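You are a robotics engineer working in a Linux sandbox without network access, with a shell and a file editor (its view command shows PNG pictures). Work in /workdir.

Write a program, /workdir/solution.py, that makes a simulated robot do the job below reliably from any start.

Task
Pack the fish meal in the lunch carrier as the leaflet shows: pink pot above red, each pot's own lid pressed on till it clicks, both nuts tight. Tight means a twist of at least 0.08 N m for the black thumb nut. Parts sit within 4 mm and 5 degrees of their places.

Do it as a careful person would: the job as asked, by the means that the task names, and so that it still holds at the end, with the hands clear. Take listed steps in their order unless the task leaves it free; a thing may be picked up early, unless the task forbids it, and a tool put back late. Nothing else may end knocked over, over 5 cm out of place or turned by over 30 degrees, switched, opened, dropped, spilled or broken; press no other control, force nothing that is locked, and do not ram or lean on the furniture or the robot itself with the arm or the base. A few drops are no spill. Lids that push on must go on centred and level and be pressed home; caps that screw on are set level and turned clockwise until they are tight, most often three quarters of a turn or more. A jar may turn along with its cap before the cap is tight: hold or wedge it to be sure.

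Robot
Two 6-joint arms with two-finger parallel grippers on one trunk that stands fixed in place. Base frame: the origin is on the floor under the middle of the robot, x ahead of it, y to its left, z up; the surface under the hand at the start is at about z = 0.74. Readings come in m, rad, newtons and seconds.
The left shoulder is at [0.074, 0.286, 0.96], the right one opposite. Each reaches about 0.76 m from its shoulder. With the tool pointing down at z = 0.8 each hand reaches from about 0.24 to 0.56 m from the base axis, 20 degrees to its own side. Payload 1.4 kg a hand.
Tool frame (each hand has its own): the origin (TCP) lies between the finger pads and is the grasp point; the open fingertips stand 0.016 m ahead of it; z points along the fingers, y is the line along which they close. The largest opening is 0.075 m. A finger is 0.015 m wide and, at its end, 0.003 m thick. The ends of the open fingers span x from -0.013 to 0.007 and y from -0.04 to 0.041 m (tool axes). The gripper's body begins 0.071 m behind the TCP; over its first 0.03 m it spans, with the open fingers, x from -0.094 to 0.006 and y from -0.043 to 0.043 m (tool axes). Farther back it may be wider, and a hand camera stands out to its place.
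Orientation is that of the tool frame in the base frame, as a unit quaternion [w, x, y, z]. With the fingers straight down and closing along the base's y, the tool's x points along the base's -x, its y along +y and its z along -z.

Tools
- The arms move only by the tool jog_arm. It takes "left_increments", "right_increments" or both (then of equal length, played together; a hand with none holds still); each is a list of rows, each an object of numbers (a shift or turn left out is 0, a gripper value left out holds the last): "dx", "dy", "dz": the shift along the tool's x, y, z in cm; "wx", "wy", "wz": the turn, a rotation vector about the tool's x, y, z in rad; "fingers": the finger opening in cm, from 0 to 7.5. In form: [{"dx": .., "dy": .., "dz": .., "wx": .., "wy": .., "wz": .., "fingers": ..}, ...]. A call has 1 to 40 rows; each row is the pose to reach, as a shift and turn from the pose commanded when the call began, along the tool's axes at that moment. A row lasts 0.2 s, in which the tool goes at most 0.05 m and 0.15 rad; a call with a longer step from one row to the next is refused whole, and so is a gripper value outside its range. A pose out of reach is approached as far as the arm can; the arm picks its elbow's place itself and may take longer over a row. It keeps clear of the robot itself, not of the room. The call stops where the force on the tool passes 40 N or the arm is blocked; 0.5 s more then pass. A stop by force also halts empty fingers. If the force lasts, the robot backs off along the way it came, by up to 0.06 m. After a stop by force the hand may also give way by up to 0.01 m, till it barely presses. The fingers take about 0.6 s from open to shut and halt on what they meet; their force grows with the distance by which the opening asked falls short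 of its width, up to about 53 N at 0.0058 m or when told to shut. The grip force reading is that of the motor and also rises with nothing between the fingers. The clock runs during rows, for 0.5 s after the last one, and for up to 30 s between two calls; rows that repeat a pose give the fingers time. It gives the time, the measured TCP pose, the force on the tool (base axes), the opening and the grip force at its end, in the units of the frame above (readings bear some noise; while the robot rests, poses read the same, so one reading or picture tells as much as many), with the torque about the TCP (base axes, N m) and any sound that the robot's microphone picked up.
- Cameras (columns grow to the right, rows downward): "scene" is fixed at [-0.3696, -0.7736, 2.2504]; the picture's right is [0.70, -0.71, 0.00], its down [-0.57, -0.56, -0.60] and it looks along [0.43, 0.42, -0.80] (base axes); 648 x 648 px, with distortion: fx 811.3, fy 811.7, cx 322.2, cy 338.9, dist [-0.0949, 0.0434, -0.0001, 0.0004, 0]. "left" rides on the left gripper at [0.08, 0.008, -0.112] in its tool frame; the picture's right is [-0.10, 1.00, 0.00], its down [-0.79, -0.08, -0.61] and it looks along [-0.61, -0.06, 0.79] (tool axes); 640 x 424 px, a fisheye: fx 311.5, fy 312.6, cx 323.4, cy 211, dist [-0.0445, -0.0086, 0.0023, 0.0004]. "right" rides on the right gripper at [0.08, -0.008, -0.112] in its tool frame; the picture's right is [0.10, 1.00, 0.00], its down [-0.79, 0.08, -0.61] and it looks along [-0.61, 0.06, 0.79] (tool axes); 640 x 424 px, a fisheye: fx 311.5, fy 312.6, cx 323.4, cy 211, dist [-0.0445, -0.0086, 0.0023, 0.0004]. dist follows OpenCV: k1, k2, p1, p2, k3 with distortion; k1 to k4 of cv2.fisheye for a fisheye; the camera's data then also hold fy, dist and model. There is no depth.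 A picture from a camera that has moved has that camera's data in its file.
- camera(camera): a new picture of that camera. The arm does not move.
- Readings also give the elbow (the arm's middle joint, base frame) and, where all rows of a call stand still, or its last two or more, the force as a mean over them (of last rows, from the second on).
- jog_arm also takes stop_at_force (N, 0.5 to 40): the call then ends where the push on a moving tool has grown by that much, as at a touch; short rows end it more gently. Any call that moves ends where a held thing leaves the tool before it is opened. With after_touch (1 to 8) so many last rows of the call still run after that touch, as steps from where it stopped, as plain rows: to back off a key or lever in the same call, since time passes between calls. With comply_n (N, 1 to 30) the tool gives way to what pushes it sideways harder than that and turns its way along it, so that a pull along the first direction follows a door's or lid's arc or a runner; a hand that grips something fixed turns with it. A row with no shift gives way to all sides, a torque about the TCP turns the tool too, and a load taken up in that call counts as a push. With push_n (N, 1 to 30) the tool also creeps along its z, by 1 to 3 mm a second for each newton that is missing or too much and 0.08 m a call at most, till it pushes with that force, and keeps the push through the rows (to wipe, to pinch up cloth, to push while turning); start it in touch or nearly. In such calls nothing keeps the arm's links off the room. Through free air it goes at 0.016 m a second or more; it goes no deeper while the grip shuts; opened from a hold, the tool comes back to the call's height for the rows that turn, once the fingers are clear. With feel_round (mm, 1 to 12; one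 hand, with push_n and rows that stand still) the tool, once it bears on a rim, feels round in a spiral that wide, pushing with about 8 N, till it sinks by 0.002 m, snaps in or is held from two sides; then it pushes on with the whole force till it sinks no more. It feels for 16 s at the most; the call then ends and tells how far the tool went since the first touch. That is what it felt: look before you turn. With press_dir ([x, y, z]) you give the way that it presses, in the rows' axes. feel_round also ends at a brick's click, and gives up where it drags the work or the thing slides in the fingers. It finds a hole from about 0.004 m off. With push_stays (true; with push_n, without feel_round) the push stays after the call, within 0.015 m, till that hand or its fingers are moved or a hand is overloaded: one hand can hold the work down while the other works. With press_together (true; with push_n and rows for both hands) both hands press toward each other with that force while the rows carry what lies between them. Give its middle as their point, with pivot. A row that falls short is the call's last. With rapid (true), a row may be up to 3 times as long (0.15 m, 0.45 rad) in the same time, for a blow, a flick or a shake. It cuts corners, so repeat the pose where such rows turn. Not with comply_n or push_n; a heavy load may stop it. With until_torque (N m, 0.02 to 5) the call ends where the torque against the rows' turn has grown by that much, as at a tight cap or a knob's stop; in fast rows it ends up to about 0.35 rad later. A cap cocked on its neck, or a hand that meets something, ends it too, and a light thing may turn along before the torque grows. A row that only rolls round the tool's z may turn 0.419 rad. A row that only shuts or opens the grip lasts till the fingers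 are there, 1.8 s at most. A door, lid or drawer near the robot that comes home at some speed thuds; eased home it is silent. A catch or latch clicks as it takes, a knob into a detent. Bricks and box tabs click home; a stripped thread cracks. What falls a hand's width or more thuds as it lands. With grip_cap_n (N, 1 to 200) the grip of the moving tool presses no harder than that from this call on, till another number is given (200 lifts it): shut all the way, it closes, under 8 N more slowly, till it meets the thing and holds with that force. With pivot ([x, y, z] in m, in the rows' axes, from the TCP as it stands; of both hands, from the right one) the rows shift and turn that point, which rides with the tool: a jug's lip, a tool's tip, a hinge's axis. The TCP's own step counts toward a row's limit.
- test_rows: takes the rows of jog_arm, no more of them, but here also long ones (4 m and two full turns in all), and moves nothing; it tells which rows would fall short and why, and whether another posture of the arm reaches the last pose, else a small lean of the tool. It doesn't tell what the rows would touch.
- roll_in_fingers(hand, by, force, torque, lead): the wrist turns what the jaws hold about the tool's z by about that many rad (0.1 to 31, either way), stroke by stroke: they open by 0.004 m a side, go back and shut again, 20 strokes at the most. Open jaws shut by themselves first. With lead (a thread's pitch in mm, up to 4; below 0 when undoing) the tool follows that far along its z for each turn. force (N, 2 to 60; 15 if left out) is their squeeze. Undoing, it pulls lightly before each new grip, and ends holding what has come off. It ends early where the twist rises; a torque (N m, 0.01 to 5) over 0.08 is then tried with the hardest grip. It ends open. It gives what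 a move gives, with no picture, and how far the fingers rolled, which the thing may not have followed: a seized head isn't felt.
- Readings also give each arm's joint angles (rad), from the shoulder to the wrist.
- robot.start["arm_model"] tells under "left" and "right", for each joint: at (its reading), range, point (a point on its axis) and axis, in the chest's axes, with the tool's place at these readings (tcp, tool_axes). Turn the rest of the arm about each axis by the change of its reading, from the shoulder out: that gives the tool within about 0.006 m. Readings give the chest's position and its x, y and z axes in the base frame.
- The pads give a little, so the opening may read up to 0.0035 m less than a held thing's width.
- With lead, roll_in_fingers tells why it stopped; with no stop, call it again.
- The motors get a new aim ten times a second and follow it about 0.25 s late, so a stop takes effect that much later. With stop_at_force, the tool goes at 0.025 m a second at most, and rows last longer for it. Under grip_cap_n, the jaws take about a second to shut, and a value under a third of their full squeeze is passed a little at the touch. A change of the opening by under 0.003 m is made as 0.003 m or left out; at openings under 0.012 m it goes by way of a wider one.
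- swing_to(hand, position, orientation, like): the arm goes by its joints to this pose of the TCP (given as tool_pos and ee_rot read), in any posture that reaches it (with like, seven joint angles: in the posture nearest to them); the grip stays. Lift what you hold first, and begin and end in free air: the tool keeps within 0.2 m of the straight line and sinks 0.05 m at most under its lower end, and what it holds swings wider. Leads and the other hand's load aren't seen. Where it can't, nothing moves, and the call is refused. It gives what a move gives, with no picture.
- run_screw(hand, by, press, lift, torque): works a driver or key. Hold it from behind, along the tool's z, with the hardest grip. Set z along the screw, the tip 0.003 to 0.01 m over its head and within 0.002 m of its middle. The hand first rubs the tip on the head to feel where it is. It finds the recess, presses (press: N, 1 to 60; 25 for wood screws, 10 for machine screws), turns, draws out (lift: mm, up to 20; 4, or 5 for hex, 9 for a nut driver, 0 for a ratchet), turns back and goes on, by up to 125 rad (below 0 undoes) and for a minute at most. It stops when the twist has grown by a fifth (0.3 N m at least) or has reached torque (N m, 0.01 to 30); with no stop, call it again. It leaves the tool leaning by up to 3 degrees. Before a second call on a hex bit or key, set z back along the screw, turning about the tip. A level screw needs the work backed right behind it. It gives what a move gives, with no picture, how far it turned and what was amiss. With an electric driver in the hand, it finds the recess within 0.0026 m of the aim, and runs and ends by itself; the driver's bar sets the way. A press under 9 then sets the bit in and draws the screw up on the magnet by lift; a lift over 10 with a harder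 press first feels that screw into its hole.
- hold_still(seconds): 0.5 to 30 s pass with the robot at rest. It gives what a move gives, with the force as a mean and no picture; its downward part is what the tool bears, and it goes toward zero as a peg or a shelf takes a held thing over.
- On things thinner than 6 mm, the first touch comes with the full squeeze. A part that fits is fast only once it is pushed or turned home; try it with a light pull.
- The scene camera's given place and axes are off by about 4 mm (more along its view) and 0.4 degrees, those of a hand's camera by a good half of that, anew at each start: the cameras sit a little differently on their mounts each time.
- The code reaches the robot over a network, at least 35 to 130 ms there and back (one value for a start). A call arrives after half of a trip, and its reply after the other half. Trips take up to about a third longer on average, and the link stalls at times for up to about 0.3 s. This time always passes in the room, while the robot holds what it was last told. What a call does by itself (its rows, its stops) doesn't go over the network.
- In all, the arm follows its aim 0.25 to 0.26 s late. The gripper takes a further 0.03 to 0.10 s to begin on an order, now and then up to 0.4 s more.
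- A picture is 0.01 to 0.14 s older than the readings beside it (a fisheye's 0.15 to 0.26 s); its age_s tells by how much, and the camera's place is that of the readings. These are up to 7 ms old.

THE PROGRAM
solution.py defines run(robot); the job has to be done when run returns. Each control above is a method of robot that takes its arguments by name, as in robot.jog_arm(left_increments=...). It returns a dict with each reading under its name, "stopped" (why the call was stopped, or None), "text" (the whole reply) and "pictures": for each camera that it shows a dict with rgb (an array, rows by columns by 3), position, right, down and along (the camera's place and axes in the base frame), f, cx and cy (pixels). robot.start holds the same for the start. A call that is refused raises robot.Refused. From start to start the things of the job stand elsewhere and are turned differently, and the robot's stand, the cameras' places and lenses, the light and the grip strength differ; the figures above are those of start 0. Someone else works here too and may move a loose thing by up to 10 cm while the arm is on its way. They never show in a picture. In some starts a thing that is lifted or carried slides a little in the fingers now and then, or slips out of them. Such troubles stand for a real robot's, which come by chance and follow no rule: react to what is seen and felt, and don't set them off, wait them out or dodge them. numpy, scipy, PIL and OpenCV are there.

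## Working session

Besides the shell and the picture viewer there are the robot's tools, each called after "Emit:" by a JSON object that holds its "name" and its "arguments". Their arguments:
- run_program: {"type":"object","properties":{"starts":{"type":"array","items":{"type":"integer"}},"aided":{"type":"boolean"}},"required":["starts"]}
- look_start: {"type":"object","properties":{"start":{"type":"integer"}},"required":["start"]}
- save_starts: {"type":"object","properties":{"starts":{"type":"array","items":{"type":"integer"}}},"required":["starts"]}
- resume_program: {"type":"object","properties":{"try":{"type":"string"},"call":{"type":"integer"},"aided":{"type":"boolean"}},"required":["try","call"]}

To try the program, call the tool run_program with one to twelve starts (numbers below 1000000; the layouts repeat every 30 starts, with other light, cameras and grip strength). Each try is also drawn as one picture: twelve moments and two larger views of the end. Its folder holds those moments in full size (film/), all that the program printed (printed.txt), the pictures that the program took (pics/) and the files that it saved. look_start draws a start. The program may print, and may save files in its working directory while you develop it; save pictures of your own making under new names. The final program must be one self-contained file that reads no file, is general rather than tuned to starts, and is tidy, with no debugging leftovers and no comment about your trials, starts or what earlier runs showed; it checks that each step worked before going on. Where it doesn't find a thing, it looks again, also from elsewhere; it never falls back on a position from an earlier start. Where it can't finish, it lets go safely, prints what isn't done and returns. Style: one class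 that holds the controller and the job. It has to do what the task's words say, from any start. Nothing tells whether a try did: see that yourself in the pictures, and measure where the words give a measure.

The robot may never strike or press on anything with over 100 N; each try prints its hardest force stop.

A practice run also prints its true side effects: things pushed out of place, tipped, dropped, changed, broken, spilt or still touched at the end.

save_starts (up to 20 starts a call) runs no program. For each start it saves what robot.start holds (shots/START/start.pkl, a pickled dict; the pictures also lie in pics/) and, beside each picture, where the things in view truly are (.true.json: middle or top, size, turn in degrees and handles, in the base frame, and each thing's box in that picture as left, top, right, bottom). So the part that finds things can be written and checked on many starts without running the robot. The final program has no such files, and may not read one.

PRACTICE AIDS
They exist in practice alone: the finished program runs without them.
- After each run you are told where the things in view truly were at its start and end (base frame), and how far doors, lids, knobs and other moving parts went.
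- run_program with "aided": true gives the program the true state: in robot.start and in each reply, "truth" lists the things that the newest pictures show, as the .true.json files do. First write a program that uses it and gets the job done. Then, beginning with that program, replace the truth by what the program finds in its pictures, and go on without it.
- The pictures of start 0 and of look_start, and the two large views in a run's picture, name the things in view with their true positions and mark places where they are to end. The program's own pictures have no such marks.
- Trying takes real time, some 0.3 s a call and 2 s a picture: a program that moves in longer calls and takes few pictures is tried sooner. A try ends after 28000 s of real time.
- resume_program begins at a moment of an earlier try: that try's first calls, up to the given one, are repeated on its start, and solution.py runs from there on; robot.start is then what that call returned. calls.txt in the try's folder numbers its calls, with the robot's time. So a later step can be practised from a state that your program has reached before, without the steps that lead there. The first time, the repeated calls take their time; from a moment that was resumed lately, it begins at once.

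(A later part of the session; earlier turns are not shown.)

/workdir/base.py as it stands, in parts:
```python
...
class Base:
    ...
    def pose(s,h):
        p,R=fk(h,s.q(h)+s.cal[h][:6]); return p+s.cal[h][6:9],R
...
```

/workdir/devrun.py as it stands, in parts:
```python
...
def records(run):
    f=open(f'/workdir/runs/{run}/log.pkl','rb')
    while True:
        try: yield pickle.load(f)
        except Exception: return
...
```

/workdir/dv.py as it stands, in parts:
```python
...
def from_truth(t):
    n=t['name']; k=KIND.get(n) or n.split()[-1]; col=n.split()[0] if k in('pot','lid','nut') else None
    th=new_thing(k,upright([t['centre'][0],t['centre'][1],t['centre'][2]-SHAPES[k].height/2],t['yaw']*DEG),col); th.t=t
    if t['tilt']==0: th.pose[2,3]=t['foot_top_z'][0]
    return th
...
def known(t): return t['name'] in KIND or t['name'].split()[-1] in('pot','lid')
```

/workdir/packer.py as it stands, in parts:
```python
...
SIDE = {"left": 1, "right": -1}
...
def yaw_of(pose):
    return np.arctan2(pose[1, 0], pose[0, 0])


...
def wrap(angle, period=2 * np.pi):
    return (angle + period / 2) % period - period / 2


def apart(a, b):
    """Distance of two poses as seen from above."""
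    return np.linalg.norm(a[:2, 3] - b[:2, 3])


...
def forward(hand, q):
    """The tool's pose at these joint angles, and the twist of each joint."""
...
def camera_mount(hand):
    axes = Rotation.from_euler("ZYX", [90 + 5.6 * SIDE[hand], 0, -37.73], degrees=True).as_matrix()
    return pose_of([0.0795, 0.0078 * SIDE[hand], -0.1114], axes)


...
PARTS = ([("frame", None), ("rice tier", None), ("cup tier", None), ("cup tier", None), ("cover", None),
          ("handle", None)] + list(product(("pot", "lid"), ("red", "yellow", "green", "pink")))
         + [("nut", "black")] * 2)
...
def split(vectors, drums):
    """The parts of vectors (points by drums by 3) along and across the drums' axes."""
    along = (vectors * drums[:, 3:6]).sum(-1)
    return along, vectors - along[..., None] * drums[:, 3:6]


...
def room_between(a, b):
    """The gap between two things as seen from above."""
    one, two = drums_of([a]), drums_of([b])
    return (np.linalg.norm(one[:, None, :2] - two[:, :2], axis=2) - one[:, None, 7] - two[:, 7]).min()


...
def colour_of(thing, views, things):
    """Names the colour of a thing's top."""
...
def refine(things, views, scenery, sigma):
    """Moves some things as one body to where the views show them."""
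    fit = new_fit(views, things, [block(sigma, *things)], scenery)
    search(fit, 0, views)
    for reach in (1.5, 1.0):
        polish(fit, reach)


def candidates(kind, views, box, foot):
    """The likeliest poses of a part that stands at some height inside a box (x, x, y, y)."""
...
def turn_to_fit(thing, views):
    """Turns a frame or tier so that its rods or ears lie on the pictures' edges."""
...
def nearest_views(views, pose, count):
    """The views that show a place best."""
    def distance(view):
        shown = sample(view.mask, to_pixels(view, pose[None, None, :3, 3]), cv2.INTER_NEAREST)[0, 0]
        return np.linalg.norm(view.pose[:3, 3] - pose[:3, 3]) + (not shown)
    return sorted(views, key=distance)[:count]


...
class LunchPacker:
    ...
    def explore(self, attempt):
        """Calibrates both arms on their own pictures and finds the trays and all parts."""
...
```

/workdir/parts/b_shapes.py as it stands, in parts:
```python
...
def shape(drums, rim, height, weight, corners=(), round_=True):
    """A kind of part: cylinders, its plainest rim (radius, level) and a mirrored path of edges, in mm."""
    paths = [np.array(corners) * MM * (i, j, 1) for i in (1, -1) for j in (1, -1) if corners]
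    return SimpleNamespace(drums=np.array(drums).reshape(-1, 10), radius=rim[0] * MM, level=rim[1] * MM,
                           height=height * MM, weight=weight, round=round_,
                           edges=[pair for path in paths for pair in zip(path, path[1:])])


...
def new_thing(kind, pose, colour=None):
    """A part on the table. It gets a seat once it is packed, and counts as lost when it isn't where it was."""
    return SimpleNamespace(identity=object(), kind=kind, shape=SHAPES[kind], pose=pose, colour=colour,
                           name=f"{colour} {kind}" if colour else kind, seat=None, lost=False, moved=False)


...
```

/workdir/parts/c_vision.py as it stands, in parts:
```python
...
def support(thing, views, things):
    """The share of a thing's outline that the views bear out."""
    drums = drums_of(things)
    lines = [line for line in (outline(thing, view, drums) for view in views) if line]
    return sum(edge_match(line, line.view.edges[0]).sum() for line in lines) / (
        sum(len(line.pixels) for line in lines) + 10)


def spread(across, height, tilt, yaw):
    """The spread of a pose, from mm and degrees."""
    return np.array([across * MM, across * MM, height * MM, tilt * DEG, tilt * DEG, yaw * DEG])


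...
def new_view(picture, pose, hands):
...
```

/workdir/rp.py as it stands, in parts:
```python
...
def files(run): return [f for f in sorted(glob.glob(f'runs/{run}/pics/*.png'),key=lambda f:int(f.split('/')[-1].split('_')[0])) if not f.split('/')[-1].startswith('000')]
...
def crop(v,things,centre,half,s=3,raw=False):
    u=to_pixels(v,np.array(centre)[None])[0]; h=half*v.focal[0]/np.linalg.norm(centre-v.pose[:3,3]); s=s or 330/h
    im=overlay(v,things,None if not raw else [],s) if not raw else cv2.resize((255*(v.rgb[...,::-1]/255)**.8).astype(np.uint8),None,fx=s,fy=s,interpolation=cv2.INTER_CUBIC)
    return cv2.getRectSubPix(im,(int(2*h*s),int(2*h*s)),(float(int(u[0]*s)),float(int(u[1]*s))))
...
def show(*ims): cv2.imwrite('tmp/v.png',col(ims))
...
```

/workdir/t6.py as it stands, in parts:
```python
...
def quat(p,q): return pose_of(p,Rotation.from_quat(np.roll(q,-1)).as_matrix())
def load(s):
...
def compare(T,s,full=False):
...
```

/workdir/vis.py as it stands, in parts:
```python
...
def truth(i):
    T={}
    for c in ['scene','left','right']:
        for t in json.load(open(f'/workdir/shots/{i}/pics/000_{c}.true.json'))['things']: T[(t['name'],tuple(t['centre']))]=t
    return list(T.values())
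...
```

View /workdir/tmp/v.png

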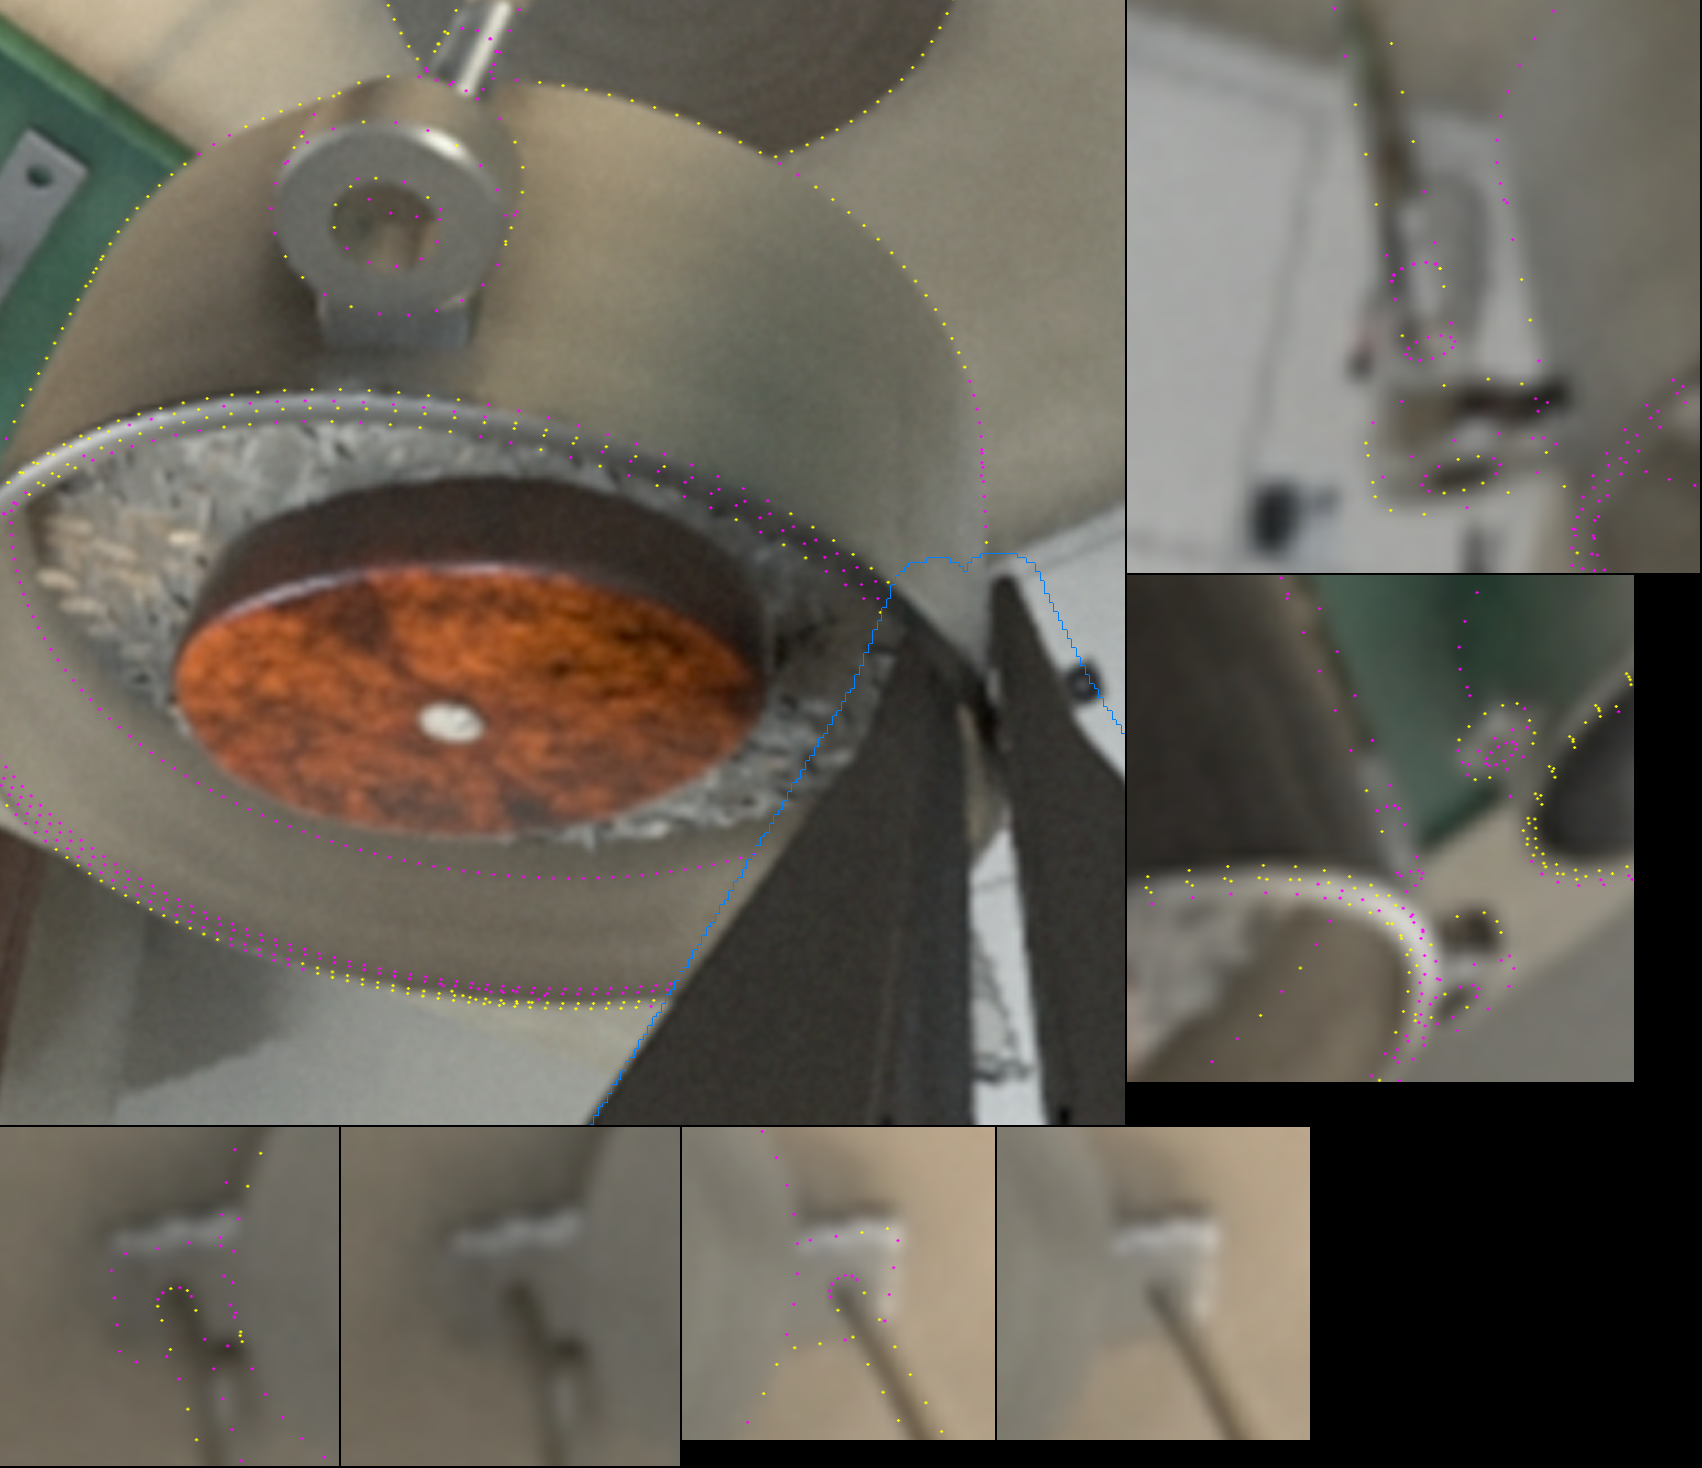

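```bash
cd /workdir; cat t6.py; cat mock.py | head -80
```

```text
from dv import *
import glob,json,sys,vis
BOX=(0.17,0.82,-0.62,0.62)
def quat(p,q): return pose_of(p,Rotation.from_quat(np.roll(q,-1)).as_matrix())
def load(s):
    L=pickle.load(open(f'runs/018_start{s}/log.pkl','rb')); F=sorted(glob.glob(f'runs/018_start{s}/pics/*_[lr]*.png'))[2:]; S=[]
    for n,k,rep in L:
        if 't' in rep: r=rep
        if n=='camera':
            p=dict(rep['pic']); p['rgb']=cv2.imread(F[len(S)])[...,::-1].copy(); h=k['camera']
            tool=pose_of(p['position'],Rotation.from_matrix(np.array([p['right'],p['down'],p['along']]).T).as_matrix())@inverse(camera_mount(h))
            S.append((h,p,backward(h,tool),r))
    return S
def calibrate(V,things,pairs,cal,mount,rounds):
    B=[]
    for h in SIDE:
        M=[]
        for v in V:
            if v.hand==h:
                T,tw=forward(h,v.q+cal[h][:6]); M.append((v,np.c_[tw,np.eye(6)[:,:3],about(T[:3,3])@np.kron(np.eye(2),T[:3,:3])]))
        B.append((np.r_[np.array([.5,.4,.5,3,2.5,3])*DEG,.01,.01,.005,spread(.5,.5,.25,.25)],M))
    B+=[(np.array([.1,.1,.12,.17,.14,.12])*DEG,[(v,forward(v.hand,v.q)[1])]) for v in V]
    for t in things: t.pose=upright([*t.pose[:2,3],TABLE if t.kind=='frame' else TRAY-.0005],yaw_of(t.pose))
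    B+=[block(spread(5,1.5,.3,3),t) for t in things]
    A=Adjustment(V,things,B); A.values[:30]=np.r_[cal['left'],cal['right']]; A.values[30:30+6*len(V)]=np.concatenate([v.n for v in V])
    for tol in rounds:
        A.settle(1.5,[epipolar_equations(*p,tol) for p in pairs])
        for h,s in zip(SIDE,A.slices): cal[h]=A.values[s].copy()
        for v,s in zip(V,A.slices[2:]):
            c=cal[v.hand]; v.n=A.values[s].copy(); v.pose=shift(*c[6:9])@forward(v.hand,v.q+c[:6]+v.n)[0]@screw(c[9:])@mount[v.hand]
def compare(T,s,full=False):
    TT=[from_truth(t) for t in vis.truth(s) if known(t)]; E=[]
    for t in T:
        c=[u for u in TT if u.name==t.name]
        if not c: continue
        u=min(c,key=lambda u:apart(u.pose,t.pose)); E.append((t,u))
    ok=[(t,u) for t,u in E if apart(t.pose,u.pose)<0.03]; bad=[t.name for t,u in E if apart(t.pose,u.pose)>=0.03]
    a=np.array([complex(*t.pose[:2,3]) for t,u in ok]); b=np.array([complex(*u.pose[:2,3]) for t,u in ok]); k=((a-a.mean())*np.conj(b-b.mean())).sum()/(abs(b-b.mean())**2).sum()
    r=abs((a-a.mean())-k/abs(k)*(b-b.mean()))*1e3; dz=np.array([t.pose[2,3]-u.pose[2,3] for t,u in ok])*1e3; dy=[wrap(yaw_of(t.pose)-yaw_of(u.pose)-np.angle(k),np.pi)/DEG for t,u in ok if not t.shape.round]
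    print('  n',len(T),'bad',bad,'shift',np.round((a.mean()-b.mean())*1e3,1),'rot %.2f scale %.3f'%(np.angle(k)/DEG,abs(k)),'res %.1f/%.1f'%(r.mean(),r.max()),'dz %.1f %.1f %.1f'%(dz.min(),dz.mean(),dz.max()),'yaw',np.round(dy,1))
    if full: print('    ',[(t.name,round(float(x),1),round(float(z),1)) for (t,u),x,z in zip(ok,r,dz) if x>2.5 or abs(z-dz.mean())>2.2])
if __name__=='__main__':
  for s in map(int,sys.argv[1:]):
    t0=time.time(); S=load(s); mount={h:mount_from_fingers(h,[p for g,p,q,r in S if g==h],.0752) for h in SIDE}; V=[]
    for h,p,q,r in S:
        T=forward(h,q)[0]; o=("left" if h=="right" else "right"); v=new_view(p,T@mount[h],[(T,.0752),(quat(r[o+'_tool_pos'],r[o+'_ee_rot']),.0752)]); v.hand=h; v.q=q; v.n=np.zeros(6); V.append(v)
    pairs=matched_rays(V); cal={h:np.zeros(15) for h in SIDE}; calibrate(V,[],pairs,cal,mount,[max(.04*.7**i,.0012) for i in range(14)]); t1=time.time()
    detect.found=[]; T=detect(PARTS,V,BOX,[]); t2=time.time()
    print(s,'pairs',sum(len(p[2]) for p in pairs),'t %.0f %.0f'%(t1-t0,t2-t1),'min taken',sorted((round(float(t.score),2),t.name) for t in T)[:2],'best rejected',sorted([(round(float(sc),2),t.name) for sc,t in detect.found if not t.took and all(apart(t.pose,u.pose)>.02 for u in T)])[::-1][:1])
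    dz=np.median([t.pose[2,3] for t in T])-TRAY
    for h in SIDE: cal[h][8]-=dz
    for v in V: v.pose=shift(z=-dz)@v.pose
    calibrate(V,T,pairs,cal,mount,[.0012]*5); compare(T,s,True); pickle.dump((cal,mount,[v.pose for v in V],T),open(f'tmp/S{s}.pkl','wb'))
    TT=[from_truth(t) for t in vis.truth(s) if known(t)]; sh=np.median([t.pose[:3,3]-min(TT,key=lambda u:apart(u.pose,t.pose)).pose[:3,3] for t in T],axis=0)
    for u in TT: u.pose=shift(*sh)@u.pose
    for u in sorted(TT,key=lambda u:u.name):
        if min(apart(u.pose,t.pose) for t in T)>.02: print('  ??',u.name,u.pose[:3,3],[i for i,p in enumerate(candidates(u.kind,V,BOX)) if apart(p,u.pose)<.01],[(sc,t.name) for sc,t in detect.found if apart(t.pose,u.pose)<.02])
    print('  missing',[u.name for u in TT if min(apart(u.pose,t.pose) for t in T)>.02])
    if len(sys.argv)==2: pickle.dump((V,T),open('tmp/VT.pkl','wb'))
"""kinematic mock: checks planner and flow on the true layouts (dev)"""
import sys,time,pickle,vis
from dv import *
import packer as P
class Robot:
    class Refused(Exception): pass
    def __init__(s,start):
        s.start=pickle.load(open(f'shots/{start}/start.pkl','rb')); s.cmd={h:pose_of(s.start[h+'_tool_pos'],Rotation.from_quat(np.roll(s.start[h+'_ee_rot'],-1)).as_matrix()) for h in SIDE}; s.w={h:.075 for h in SIDE}; s.t=0; s.n=0; s.path=[]
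    def rep(s,text=''):
        r={'stopped':None,'text':text}; s.n+=1
        for h in SIDE: r[h+'_tool_pos']=s.cmd[h][:3,3]; r[h+'_ee_rot']=np.roll(Rotation.from_matrix(s.cmd[h][:3,:3]).as_quat(),1); r[h+'_gripper_width']=s.w[h]
        return r
    def swing_to(s,hand,position,orientation): s.cmd[hand]=pose_of(position,Rotation.from_quat(np.roll(orientation,-1)).as_matrix()); return s.rep()
    def test_rows(s,**k):
        assert len(list(k.values())[0])<=40; return {'text':'every row is in reach'}
    def jog_arm(s,grip_cap_n=None,**k):
        (key,rows),=k.items(); h=key.split('_')[0]; assert 0<len(rows)<=40; o=last=s.cmd[h]
        for r in rows:
            p=o@pose_of([r[a]/100 for a in('dx','dy','dz')],Rotation.from_rotvec([r[a] for a in('wx','wy','wz')]).as_matrix())
            assert np.linalg.norm(p[:3,3]-last[:3,3])<.05 and np.linalg.norm(rotvec(p@inverse(last)))<.15,'long row'
            last=p; s.path.append((h,p))
            if 'fingers' in r: s.w[h]=max(r['fingers']/100,s.expect)
        s.cmd[h]=last; s.t+=.2*len(rows)+.6; return s.rep('snap' if s.snap else '')
    expect=0; snap=False
P.JOINT_STIFFNESS[:]=1e9
class M(LunchPacker):
    def explore(s,attempt):
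        for h in SIDE: s.survey(s.use(h),0)
        s.things=[from_truth(t) for t in vis.truth(s.st) if known(t)]
        y=[t for t in s.things if t.kind=='frame'][0].pose[1,3]
        s.trays=TR.get(s.st) or [np.float32([[.24,y+k*.16],[.58,y+k*.16],[.58,y+k*.45],[.24,y+k*.45]]) for k in(1,-1)]
        return True
    def shoot(s,arm): return None
    def look(s,arm,target=None):
        s.looks+=1
        if arm.held: arm.held.pose=s.tool(arm)@arm.grasp
        if s.stack: s.restack()
        s.snaps.append((arm.hand,s.tool(arm),arm.width,pickle.dumps([(t.kind,t.pose) for t in s.things]),arm.held and arm.held.kind,target and target.kind,len(s.stack)))
        return 1
    def set_fingers(s,arm,o,squeeze=200):
        s.robot.expect=0
        if o==0 and s.tgt: s.robot.expect=HANDLING[s.tgt.kind].width
        super().set_fingers(arm,o,squeeze)
    def pick(s,arm,thing,grip):
        s.tgt=thing; super().pick(arm,thing,grip); s.tgt=None
    def press_lid(s,a,lid):
        s.robot.snap=True; r=super().press_lid(a,lid); s.robot.snap=False; return r
    def tighten_nut(s,a,nut):
        s.tgt=nut
        try: super().tighten_nut(a,nut)
        except RuntimeError as e:
            if 'tight' not in str(e): raise
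        s.move(s.active,shift(z=.035)@s.active.aim); s.tgt=None; return True
    def plan_strokes(s,nut):
        r=super().plan_strokes(nut); a=s.arms[r[0]]; D=drums_of([t for t in s.things if t is not nut]); PP=[upright(nut.pose[:3,3],h)@grip_at(.003,r[1]) for h in r[2]]
        print('  strokes',np.round(nut.pose[:2,3],2),r[0],round(r[1]/DEG),np.round(r[2][[0,-1]]/DEG),'room %.0f slack %.2f'%(1e3*min(clearance(p,hand_points(.033),D) for p in PP),min(slack(a,shift(z=.03)@p) for p in PP))); return r
    def insert(s,arm,seat):
        super().insert(arm,seat); s.move(arm,s.over(arm,seat,0))
    def let_go(s,arm):
        if arm.held.kind=='frame' or not s.inserting: s.move(arm,shift(z=.008)@arm.aim)
        return super().let_go(arm)
    inserting=True; tgt=None; looks=0
    def set_down(s,arm,seat):
        s.inserting=False; super().set_down(arm,seat); s.inserting=True
    def plan(s,arm,thing,seats,obs):
        t0=time.time(); p=super().plan(arm,thing,seats,obs); how=HANDLING[thing.kind]
        if p:
            D=np.r_[drums_of([t for t in obs if t is not thing]),rims_of(s.trays)]; g=seat_pose(p.seat)@p.grip; hd=lambda T:np.arctan2(-T[0,1],T[1,1])/DEG
            msg='cost %.1f pitch %3.0f hd %4.0f -> %4.0f  room %.0f %.0f slack %.2f %.2f'%(p.cost,np.arcsin(p.pose[2,0])/-DEG,hd(p.pose),hd(g),clearance(p.pose,hand_points(how.opening),D)*1e3,clearance(g,hand_points(how.parting),D)*1e3,slack(arm,p.pose),slack(arm,g))
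        else: msg='none'
        if VERB or thing.kind=='nut' and (not p or p.cost>3): print('  %-11s %5s'%(thing.name,arm.hand),np.round(thing.pose[:2,3],2),'' if seats[0].base or thing.kind=='frame' else 'FETCH',msg,'%.1fs'%(time.time()-t0))
        return p
    def travel(s,arm,goal):
        n=len(s.robot.path); super().travel(arm,goal); pts=hand_points(arm.width)
        if arm.held: pts=np.r_[pts,apply(arm.grasp,foot_points(arm.held))]
        D=drums_of([t for t in s.things if t is not arm.held]); c=[clearance(p,pts,D) for h,p in s.robot.path[n:]]; sl=min(slack(arm,p) for h,p in s.robot.path[n:]); o=min(np.linalg.norm(p[:3,3]-s.robot.cmd[s.other(arm).hand][:3,3]) for h,p in s.robot.path[n:])
        if min(c)<.005 and s.things or sl<.05 or o<.18: print('   travel',arm.hand,arm.held and arm.held.name,'room %.0f at %d/%d slack %.2f other %.2f'%(min(c)*1e3,np.argmin(c),len(c),sl,o),np.round(goal[:3,3],2))
try: TR=pickle.load(open('tmp/trays.pkl','rb'))
except: TR={}
VERB=len(sys.argv)==2
```

```bash
cd /workdir; cat > t22.py <<'E'
"""replays explore() on logged survey pictures"""
from rp import *
import packer as P,sys,t6,vis
def shots_of(run):
    if run.startswith('018'):
        s=int(run.split('start')[1]); out=[]
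        for h,p,q,r in t6.load(s): out.append((h,(p,q,[(forward(g,q)[0] if g==h else t6.quat(r[g+'_tool_pos'],r[g+'_ee_rot']),.0752) for g in SIDE])))
        return out
    S=[r['shot'] for r in records(run) if r['kind']=='shot'][:16]
    return [(h,({**pic,'rgb':cv2.imread(files(run)[n-1])[...,::-1].copy()},q,hands)) for h,n,pic,q,hands,T in S]
class Sur(LunchPacker):
    def __init__(s,run):
        s.S=shots_of(run); s.arms={h:SimpleNamespace(hand=h,fix=np.zeros(15),mount=camera_mount(h),width=.0752,sent=np.ones(6)) for h in SIDE}; s.things=[]; s.stack=[]; s.V=[]
    def take_over(s,a): pass
    def use(s,h): return s.arms[h]
    def survey(s,arm,v): return [x for h,x in s.S if h==arm.hand]
    def view(s,arm,shot): s.V.append(super().view(arm,shot)); return s.V[-1]
RUNS=['018_start%d'%i for i in (1,2,5,6,7,11,14,15,18)]+['019_start%d'%i for i in (0,3,9,12)]
if __name__=='__main__':
    sup0=P.support
    for run in sys.argv[1:] or RUNS:
        st=int(run.split('start')[1]); log=[]
        def sup(t,v,th):
            r=sup0(t,v,th); log.append((round(float(r),2),t)); return r
        P.support=sup; t0=time.time(); o=Sur(run); T=o.explore(0); P.support=sup0
        took=sorted((sc,t.name) for sc,t in log if t in T); rej=sorted(((sc,t.name) for sc,t in log if (t.kind,t.colour) in PARTS and all(room_between(t,u)>-.005 for u in T)),reverse=True)
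        print(run,'%.0fs'%(time.time()-t0),'low',took[:3],'rejected',rej[:2]); t6.compare(T,st,True)
        if len(T)<16: print('   missing',[(u.name,np.round(u.pose[:3,3],3)) for u in map(from_truth,filter(known,vis.truth(st))) if min(apart(u.pose,t.pose) for t in T)>.025])
        sys.stdout.flush()
E
time python3 t22.py
```

```text
018_start1 25s low [(0.34, 'black nut'), (0.34, 'frame'), (0.35, 'rice tier')] rejected [(0.17, 'handle'), (0.13, 'handle')]
  n 16 bad [] shift (-8-7j) rot -0.36 scale 1.004 res 1.1/2.4 dz -1.0 -0.0 1.1 yaw [-0.  -0.3 -0.5 -0.1  0. ]
     []
018_start2 27s low [(0.33, 'black nut'), (0.33, 'rice tier'), (0.35, 'frame')] rejected [(0.22, 'handle'), (0.19, 'handle')]
  n 16 bad [] shift (6.2+1.6j) rot -0.10 scale 1.004 res 1.0/1.9 dz -1.4 -0.0 1.1 yaw [-0.2 -0.2 -0.4 -0.2 -0.4]
     []
018_start5 29s low [(0.32, 'black nut'), (0.34, 'black nut'), (0.34, 'rice tier')] rejected [(0.21, 'handle'), (0.21, 'handle')]
  n 16 bad [] shift (-11.7-3.2j) rot -0.15 scale 1.001 res 0.6/0.9 dz -1.5 -0.1 0.9 yaw [-0.2 -0.3  0.  -0.2 -0.1]
     []
018_start6 28s low [(0.36, 'rice tier'), (0.37, 'cup tier'), (0.38, 'cup tier')] rejected [(0.17, 'cover'), (0.16, 'handle')]
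  n 15 bad [] shift (-2.5-4.7j) rot -0.16 scale 1.005 res 1.2/2.7 dz -2.5 -0.1 1.5 yaw [ 0.  -0.5 -0.3 -0.4]
     [('rice tier', 2.7, 0.1), ('red pot', 1.5, -2.5), ('green pot', 1.1, -2.4)]
   missing [('frame', array([ 0.57, -0.03,  0.74]))]
018_start7 28s low [(0.31, 'rice tier'), (0.33, 'black nut'), (0.33, 'black nut')] rejected [(0.22, 'black nut'), (0.21, 'handle')]
  n 15 bad [] shift (-4.6-0.1j) rot 0.03 scale 1.002 res 0.6/1.4 dz -1.8 -0.0 1.3 yaw [ 0.2  0.2  0.3 -0.  -0. ]
     []
   missing [('yellow pot', array([ 0.73, -0.31,  0.74]))]
018_start11 30s low [(0.34, 'black nut'), (0.34, 'rice tier'), (0.36, 'black nut')] rejected [(0.26, 'handle'), (0.25, 'handle')]
  n 16 bad [] shift (9.5-1.4j) rot 0.03 scale 1.001 res 0.5/0.9 dz -1.9 -0.0 1.5 yaw [ 0.4  0.1 -0.1  0.4 -0. ]
     []
018_start14 27s low [(0.34, 'rice tier'), (0.36, 'cup tier'), (0.4, 'black nut')] rejected [(0.16, 'black nut'), (0.14, 'cup tier')]
  n 16 bad [] shift (3.5-0.8j) rot 0.14 scale 1.004 res 1.3/2.5 dz -2.7 -0.1 1.1 yaw [-0.8 -0.2 -0.2 -0.4 -0.4]
     [('cup tier', 2.5, 1.1), ('yellow pot', 1.3, -2.7)]
018_start15 29s low [(0.36, 'rice tier'), (0.37, 'frame'), (0.39, 'cup tier')] rejected [(0.21, 'black nut'), (0.19, 'black nut')]
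  n 15 bad [] shift (-6.9+3.5j) rot 0.24 scale 1.003 res 0.9/1.9 dz -1.6 -0.1 0.7 yaw [ 0.1  0.7 -0.4  0.2 -0.5]
     []
   missing [('yellow pot', array([ 0.74, -0.23,  0.74]))]
018_start18 27s low [(0.35, 'black nut'), (0.35, 'rice tier'), (0.38, 'cup tier')] rejected [(0.2, 'handle'), (0.2, 'handle')]
  n 16 bad [] shift (7.3-1.7j) rot 0.03 scale 1.003 res 0.8/1.6 dz -1.3 -0.0 1.0 yaw [ 0.   0.4  0.2 -0.   0.3]
     []
019_start0 30s low [(0.33, 'rice tier'), (0.37, 'cup tier'), (0.38, 'frame')] rejected [(0.19, 'handle'), (0.19, 'black nut')]
  n 16 bad [] shift (1.3-5.9j) rot -0.50 scale 1.003 res 1.0/1.8 dz -1.4 -0.0 0.9 yaw [ 0.3  0.3 -0.  -0.1 -0.1]
     []
019_start3 29s low [(0.32, 'rice tier'), (0.36, 'cup tier'), (0.4, 'black nut')] rejected [(0.19, 'black nut'), (0.18, 'black nut')]
  n 15 bad [] shift (-10.3-0.9j) rot 0.08 scale 1.005 res 1.3/2.4 dz -1.4 -0.0 0.9 yaw [-0.1 -0.2 -0.4 -0.3]
     []
   missing [('frame', array([0.57, 0.02, 0.74]))]
019_start9 27s low [(0.33, 'frame'), (0.35, 'black nut'), (0.35, 'rice tier')] rejected [(0.18, 'handle'), (0.18, 'black nut')]
  n 15 bad [] shift (8.3-5.4j) rot -0.27 scale 1.005 res 1.1/2.1 dz -1.6 -0.1 1.6 yaw [-0.   0.4  0.2  0.3 -0.7]
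     []
   missing [('black nut', array([ 0.54, -0.14,  0.74]))]
019_start12 29s low [(0.31, 'rice tier'), (0.33, 'frame'), (0.34, 'black nut')] rejected [(0.21, 'black nut'), (0.19, 'handle')]
  n 16 bad [] shift (-13.4-3.4j) rot -0.39 scale 1.002 res 0.7/2.0 dz -2.5 -0.0 1.0 yaw [-0.   0.1 -0.3  0.1 -0.3]
     [('yellow pot', 1.5, -2.5)]
real	6m4.701s
user	8m11.106s
sys	0m7.439s
```

```bash
cd /workdir; cat > t23.py <<'E'
"""cached survey views; rank of the true places among the candidates"""
from t22 import *
import os
def cached(run):
    o=Sur(run); f=f'tmp/V{run}.pkl'
    if not os.path.exists(f):
        T=o.explore(0); pickle.dump(([v.pose for v in o.V],T,o.trays),open(f,'wb')); return o.V,T
    PP,T,trays=pickle.load(open(f,'rb')); V=[]
    for (h,(p,q,hands)),pose in zip(o.S,PP): V.append(new_view(p,forward(h,q)[0]@camera_mount(h),hands)); V[-1].pose=pose
    return V,T
def truths(run,T):
    TT=[from_truth(t) for t in vis.truth(int(run.split('start')[1])) if known(t)]
    a=np.array([complex(*t.pose[:2,3]) for t in T]); b=np.array([complex(*min(TT,key=lambda u:apart(u.pose,t.pose)).pose[:2,3]) for t in T]); k=((a-a.mean())*np.conj(b-b.mean())).sum()/(abs(b-b.mean())**2).sum()
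    for u in TT: z=a.mean()+k*(complex(*u.pose[:2,3])-b.mean()); u.pose[:2,3]=z.real,z.imag
    return TT
if __name__=='__main__':
  for run in sys.argv[1:] or RUNS:
    V,T=cached(run); TT=truths(run,T); out=[]
    for kind in SHAPES:
        C=candidates(kind,V,WORKTOP,TABLE if kind=='frame' else TRAY)
        for u in TT:
            if u.kind==kind:
                small=u.shape.radius<.03 and u.shape.round
                CC=[c for c in C if not small or all(room_between(new_thing(kind,c),w)>-.012 for w in TT if w.kind not in (('nut',) if kind=='nut' else ('nut','pot','lid')))]
                r=[i for i,c in enumerate(CC) if apart(c,u.pose)<.007]; n=sum(w.kind==kind for w in TT)
                if not r or r[0]>=n+1: out.append((u.name,r[:1],np.round(u.pose[:2,3],2)))
    print(run,out,flush=True)
E
time python3 t23.py
```

```text
018_start1 []
018_start2 [('yellow pot', [], array([ 0.77, -0.26]))]
018_start5 []
018_start6 []
018_start7 [('yellow pot', [], array([ 0.73, -0.31]))]
018_start11 [('yellow pot', [], array([ 0.67, -0.42]))]
018_start14 [('yellow pot', [], array([ 0.62, -0.33]))]
018_start15 [('yellow pot', [], array([ 0.73, -0.23]))]
018_start18 [('rice tier', [2], array([0.48, 0.5 ]))]
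019_start0 []
019_start3 []
019_start9 []
019_start12 [('rice tier', [2], array([0.46, 0.4 ])), ('yellow pot', [], array([ 0.59, -0.28]))]
real	7m8.229s
user	9m13.793s
sys	0m6.553s
```

```bash
cd /workdir; cat > t24.py <<'E'
from t23 import *
ims=[]
for run,name in (('018_start7','yellow pot'),('018_start15','yellow pot'),('018_start6','frame'),('019_start3','frame'),('019_start9','black nut')):
    V,T=cached(run); TT=truths(run,T); u=max((u for u in TT if u.name==name),key=lambda u:min(apart(u.pose,t.pose) for t in T))
    C=candidates(u.kind,V,WORKTOP,TABLE if u.kind=='frame' else TRAY); i=int(np.argmin([apart(c,u.pose) for c in C])); near=nearest_views(V,u.pose,5)
    t=new_thing(u.kind,C[i]); refine([t],near,T,spread(2,2.5,.3,1.5)); a=(t.pose-u.pose)[:3,3]*1e3
    if u.kind=='frame': turn_to_fit(t,near); refine([t],near,T,spread(1,1,.3,1.5))
    print(run,name,'rank',i,'off',(C[i]-u.pose)[:3,3]*1e3,'refined',a,(t.pose-u.pose)[:3,3]*1e3,wrap(yaw_of(t.pose)-yaw_of(u.pose),np.pi)/DEG,'sup %.2f'%support(t,near,T+[t]),colour_of(t,near,T),end=' | ')
    refine([u],near,T,spread(1,1,.3,1.5)); print('true sup %.2f'%support(u,near,T+[u]),[round(float(support(u,[v],T+[u])),2) for v in near])
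    ims.append(row([cv2.resize(crop(v,[t],u.pose[:3,3]+[0,0,u.shape.height/2],u.shape.height/2+u.shape.radius+.01,0),(300,300)) for v in near]))
show(*ims)
E
time python3 t24.py
```

```text
018_start7 yellow pot rank 13 off [-12.41  -0.29   4.  ] refined [-2.86 -0.7  -1.26] [-2.86 -0.7  -1.26] -40.99676778886512 sup 0.38 yellow | true sup 0.40 [0.4, 0.36, 0.34, 0.31, 0.36]
018_start15 yellow pot rank 14 off [-12.31  -0.75   4.  ] refined [-1.32 -0.82 -2.67] [-1.32 -0.82 -2.67] -4.0093229184089 sup 0.48 yellow | true sup 0.49 [0.4, 0.5, 0.43, 0.44, 0.4]
018_start6 frame rank 1 off [-1.99 -0.28  0.  ] refined [ 0.04 -0.3  -0.92] [ 0.49 -0.02 -1.71] -0.07484238448367482 sup 0.39 black | true sup 0.39 [0.4, 0.37, 0.37, 0.43, 0.3]
019_start3 frame rank 1 off [-1.3   0.91  0.  ] refined [ 1.87  1.74 -1.64] [ 0.48  0.25 -1.08] 0.43496539331867645 sup 0.32 table | true sup 0.32 [0.23, 0.33, 0.29, 0.34, 0.35]
019_start9 black nut rank 1 off [-1.34 -0.82  0.  ] refined [-0.28 -0.43 -1.63] [-0.28 -0.43 -1.63] 74.99977662109917 sup 0.44 black | true sup 0.44 [0.4, 0.28, 0.38, 0.4, 0.36]
real	0m8.774s
user	0m9.564s
sys	0m0.755s
```

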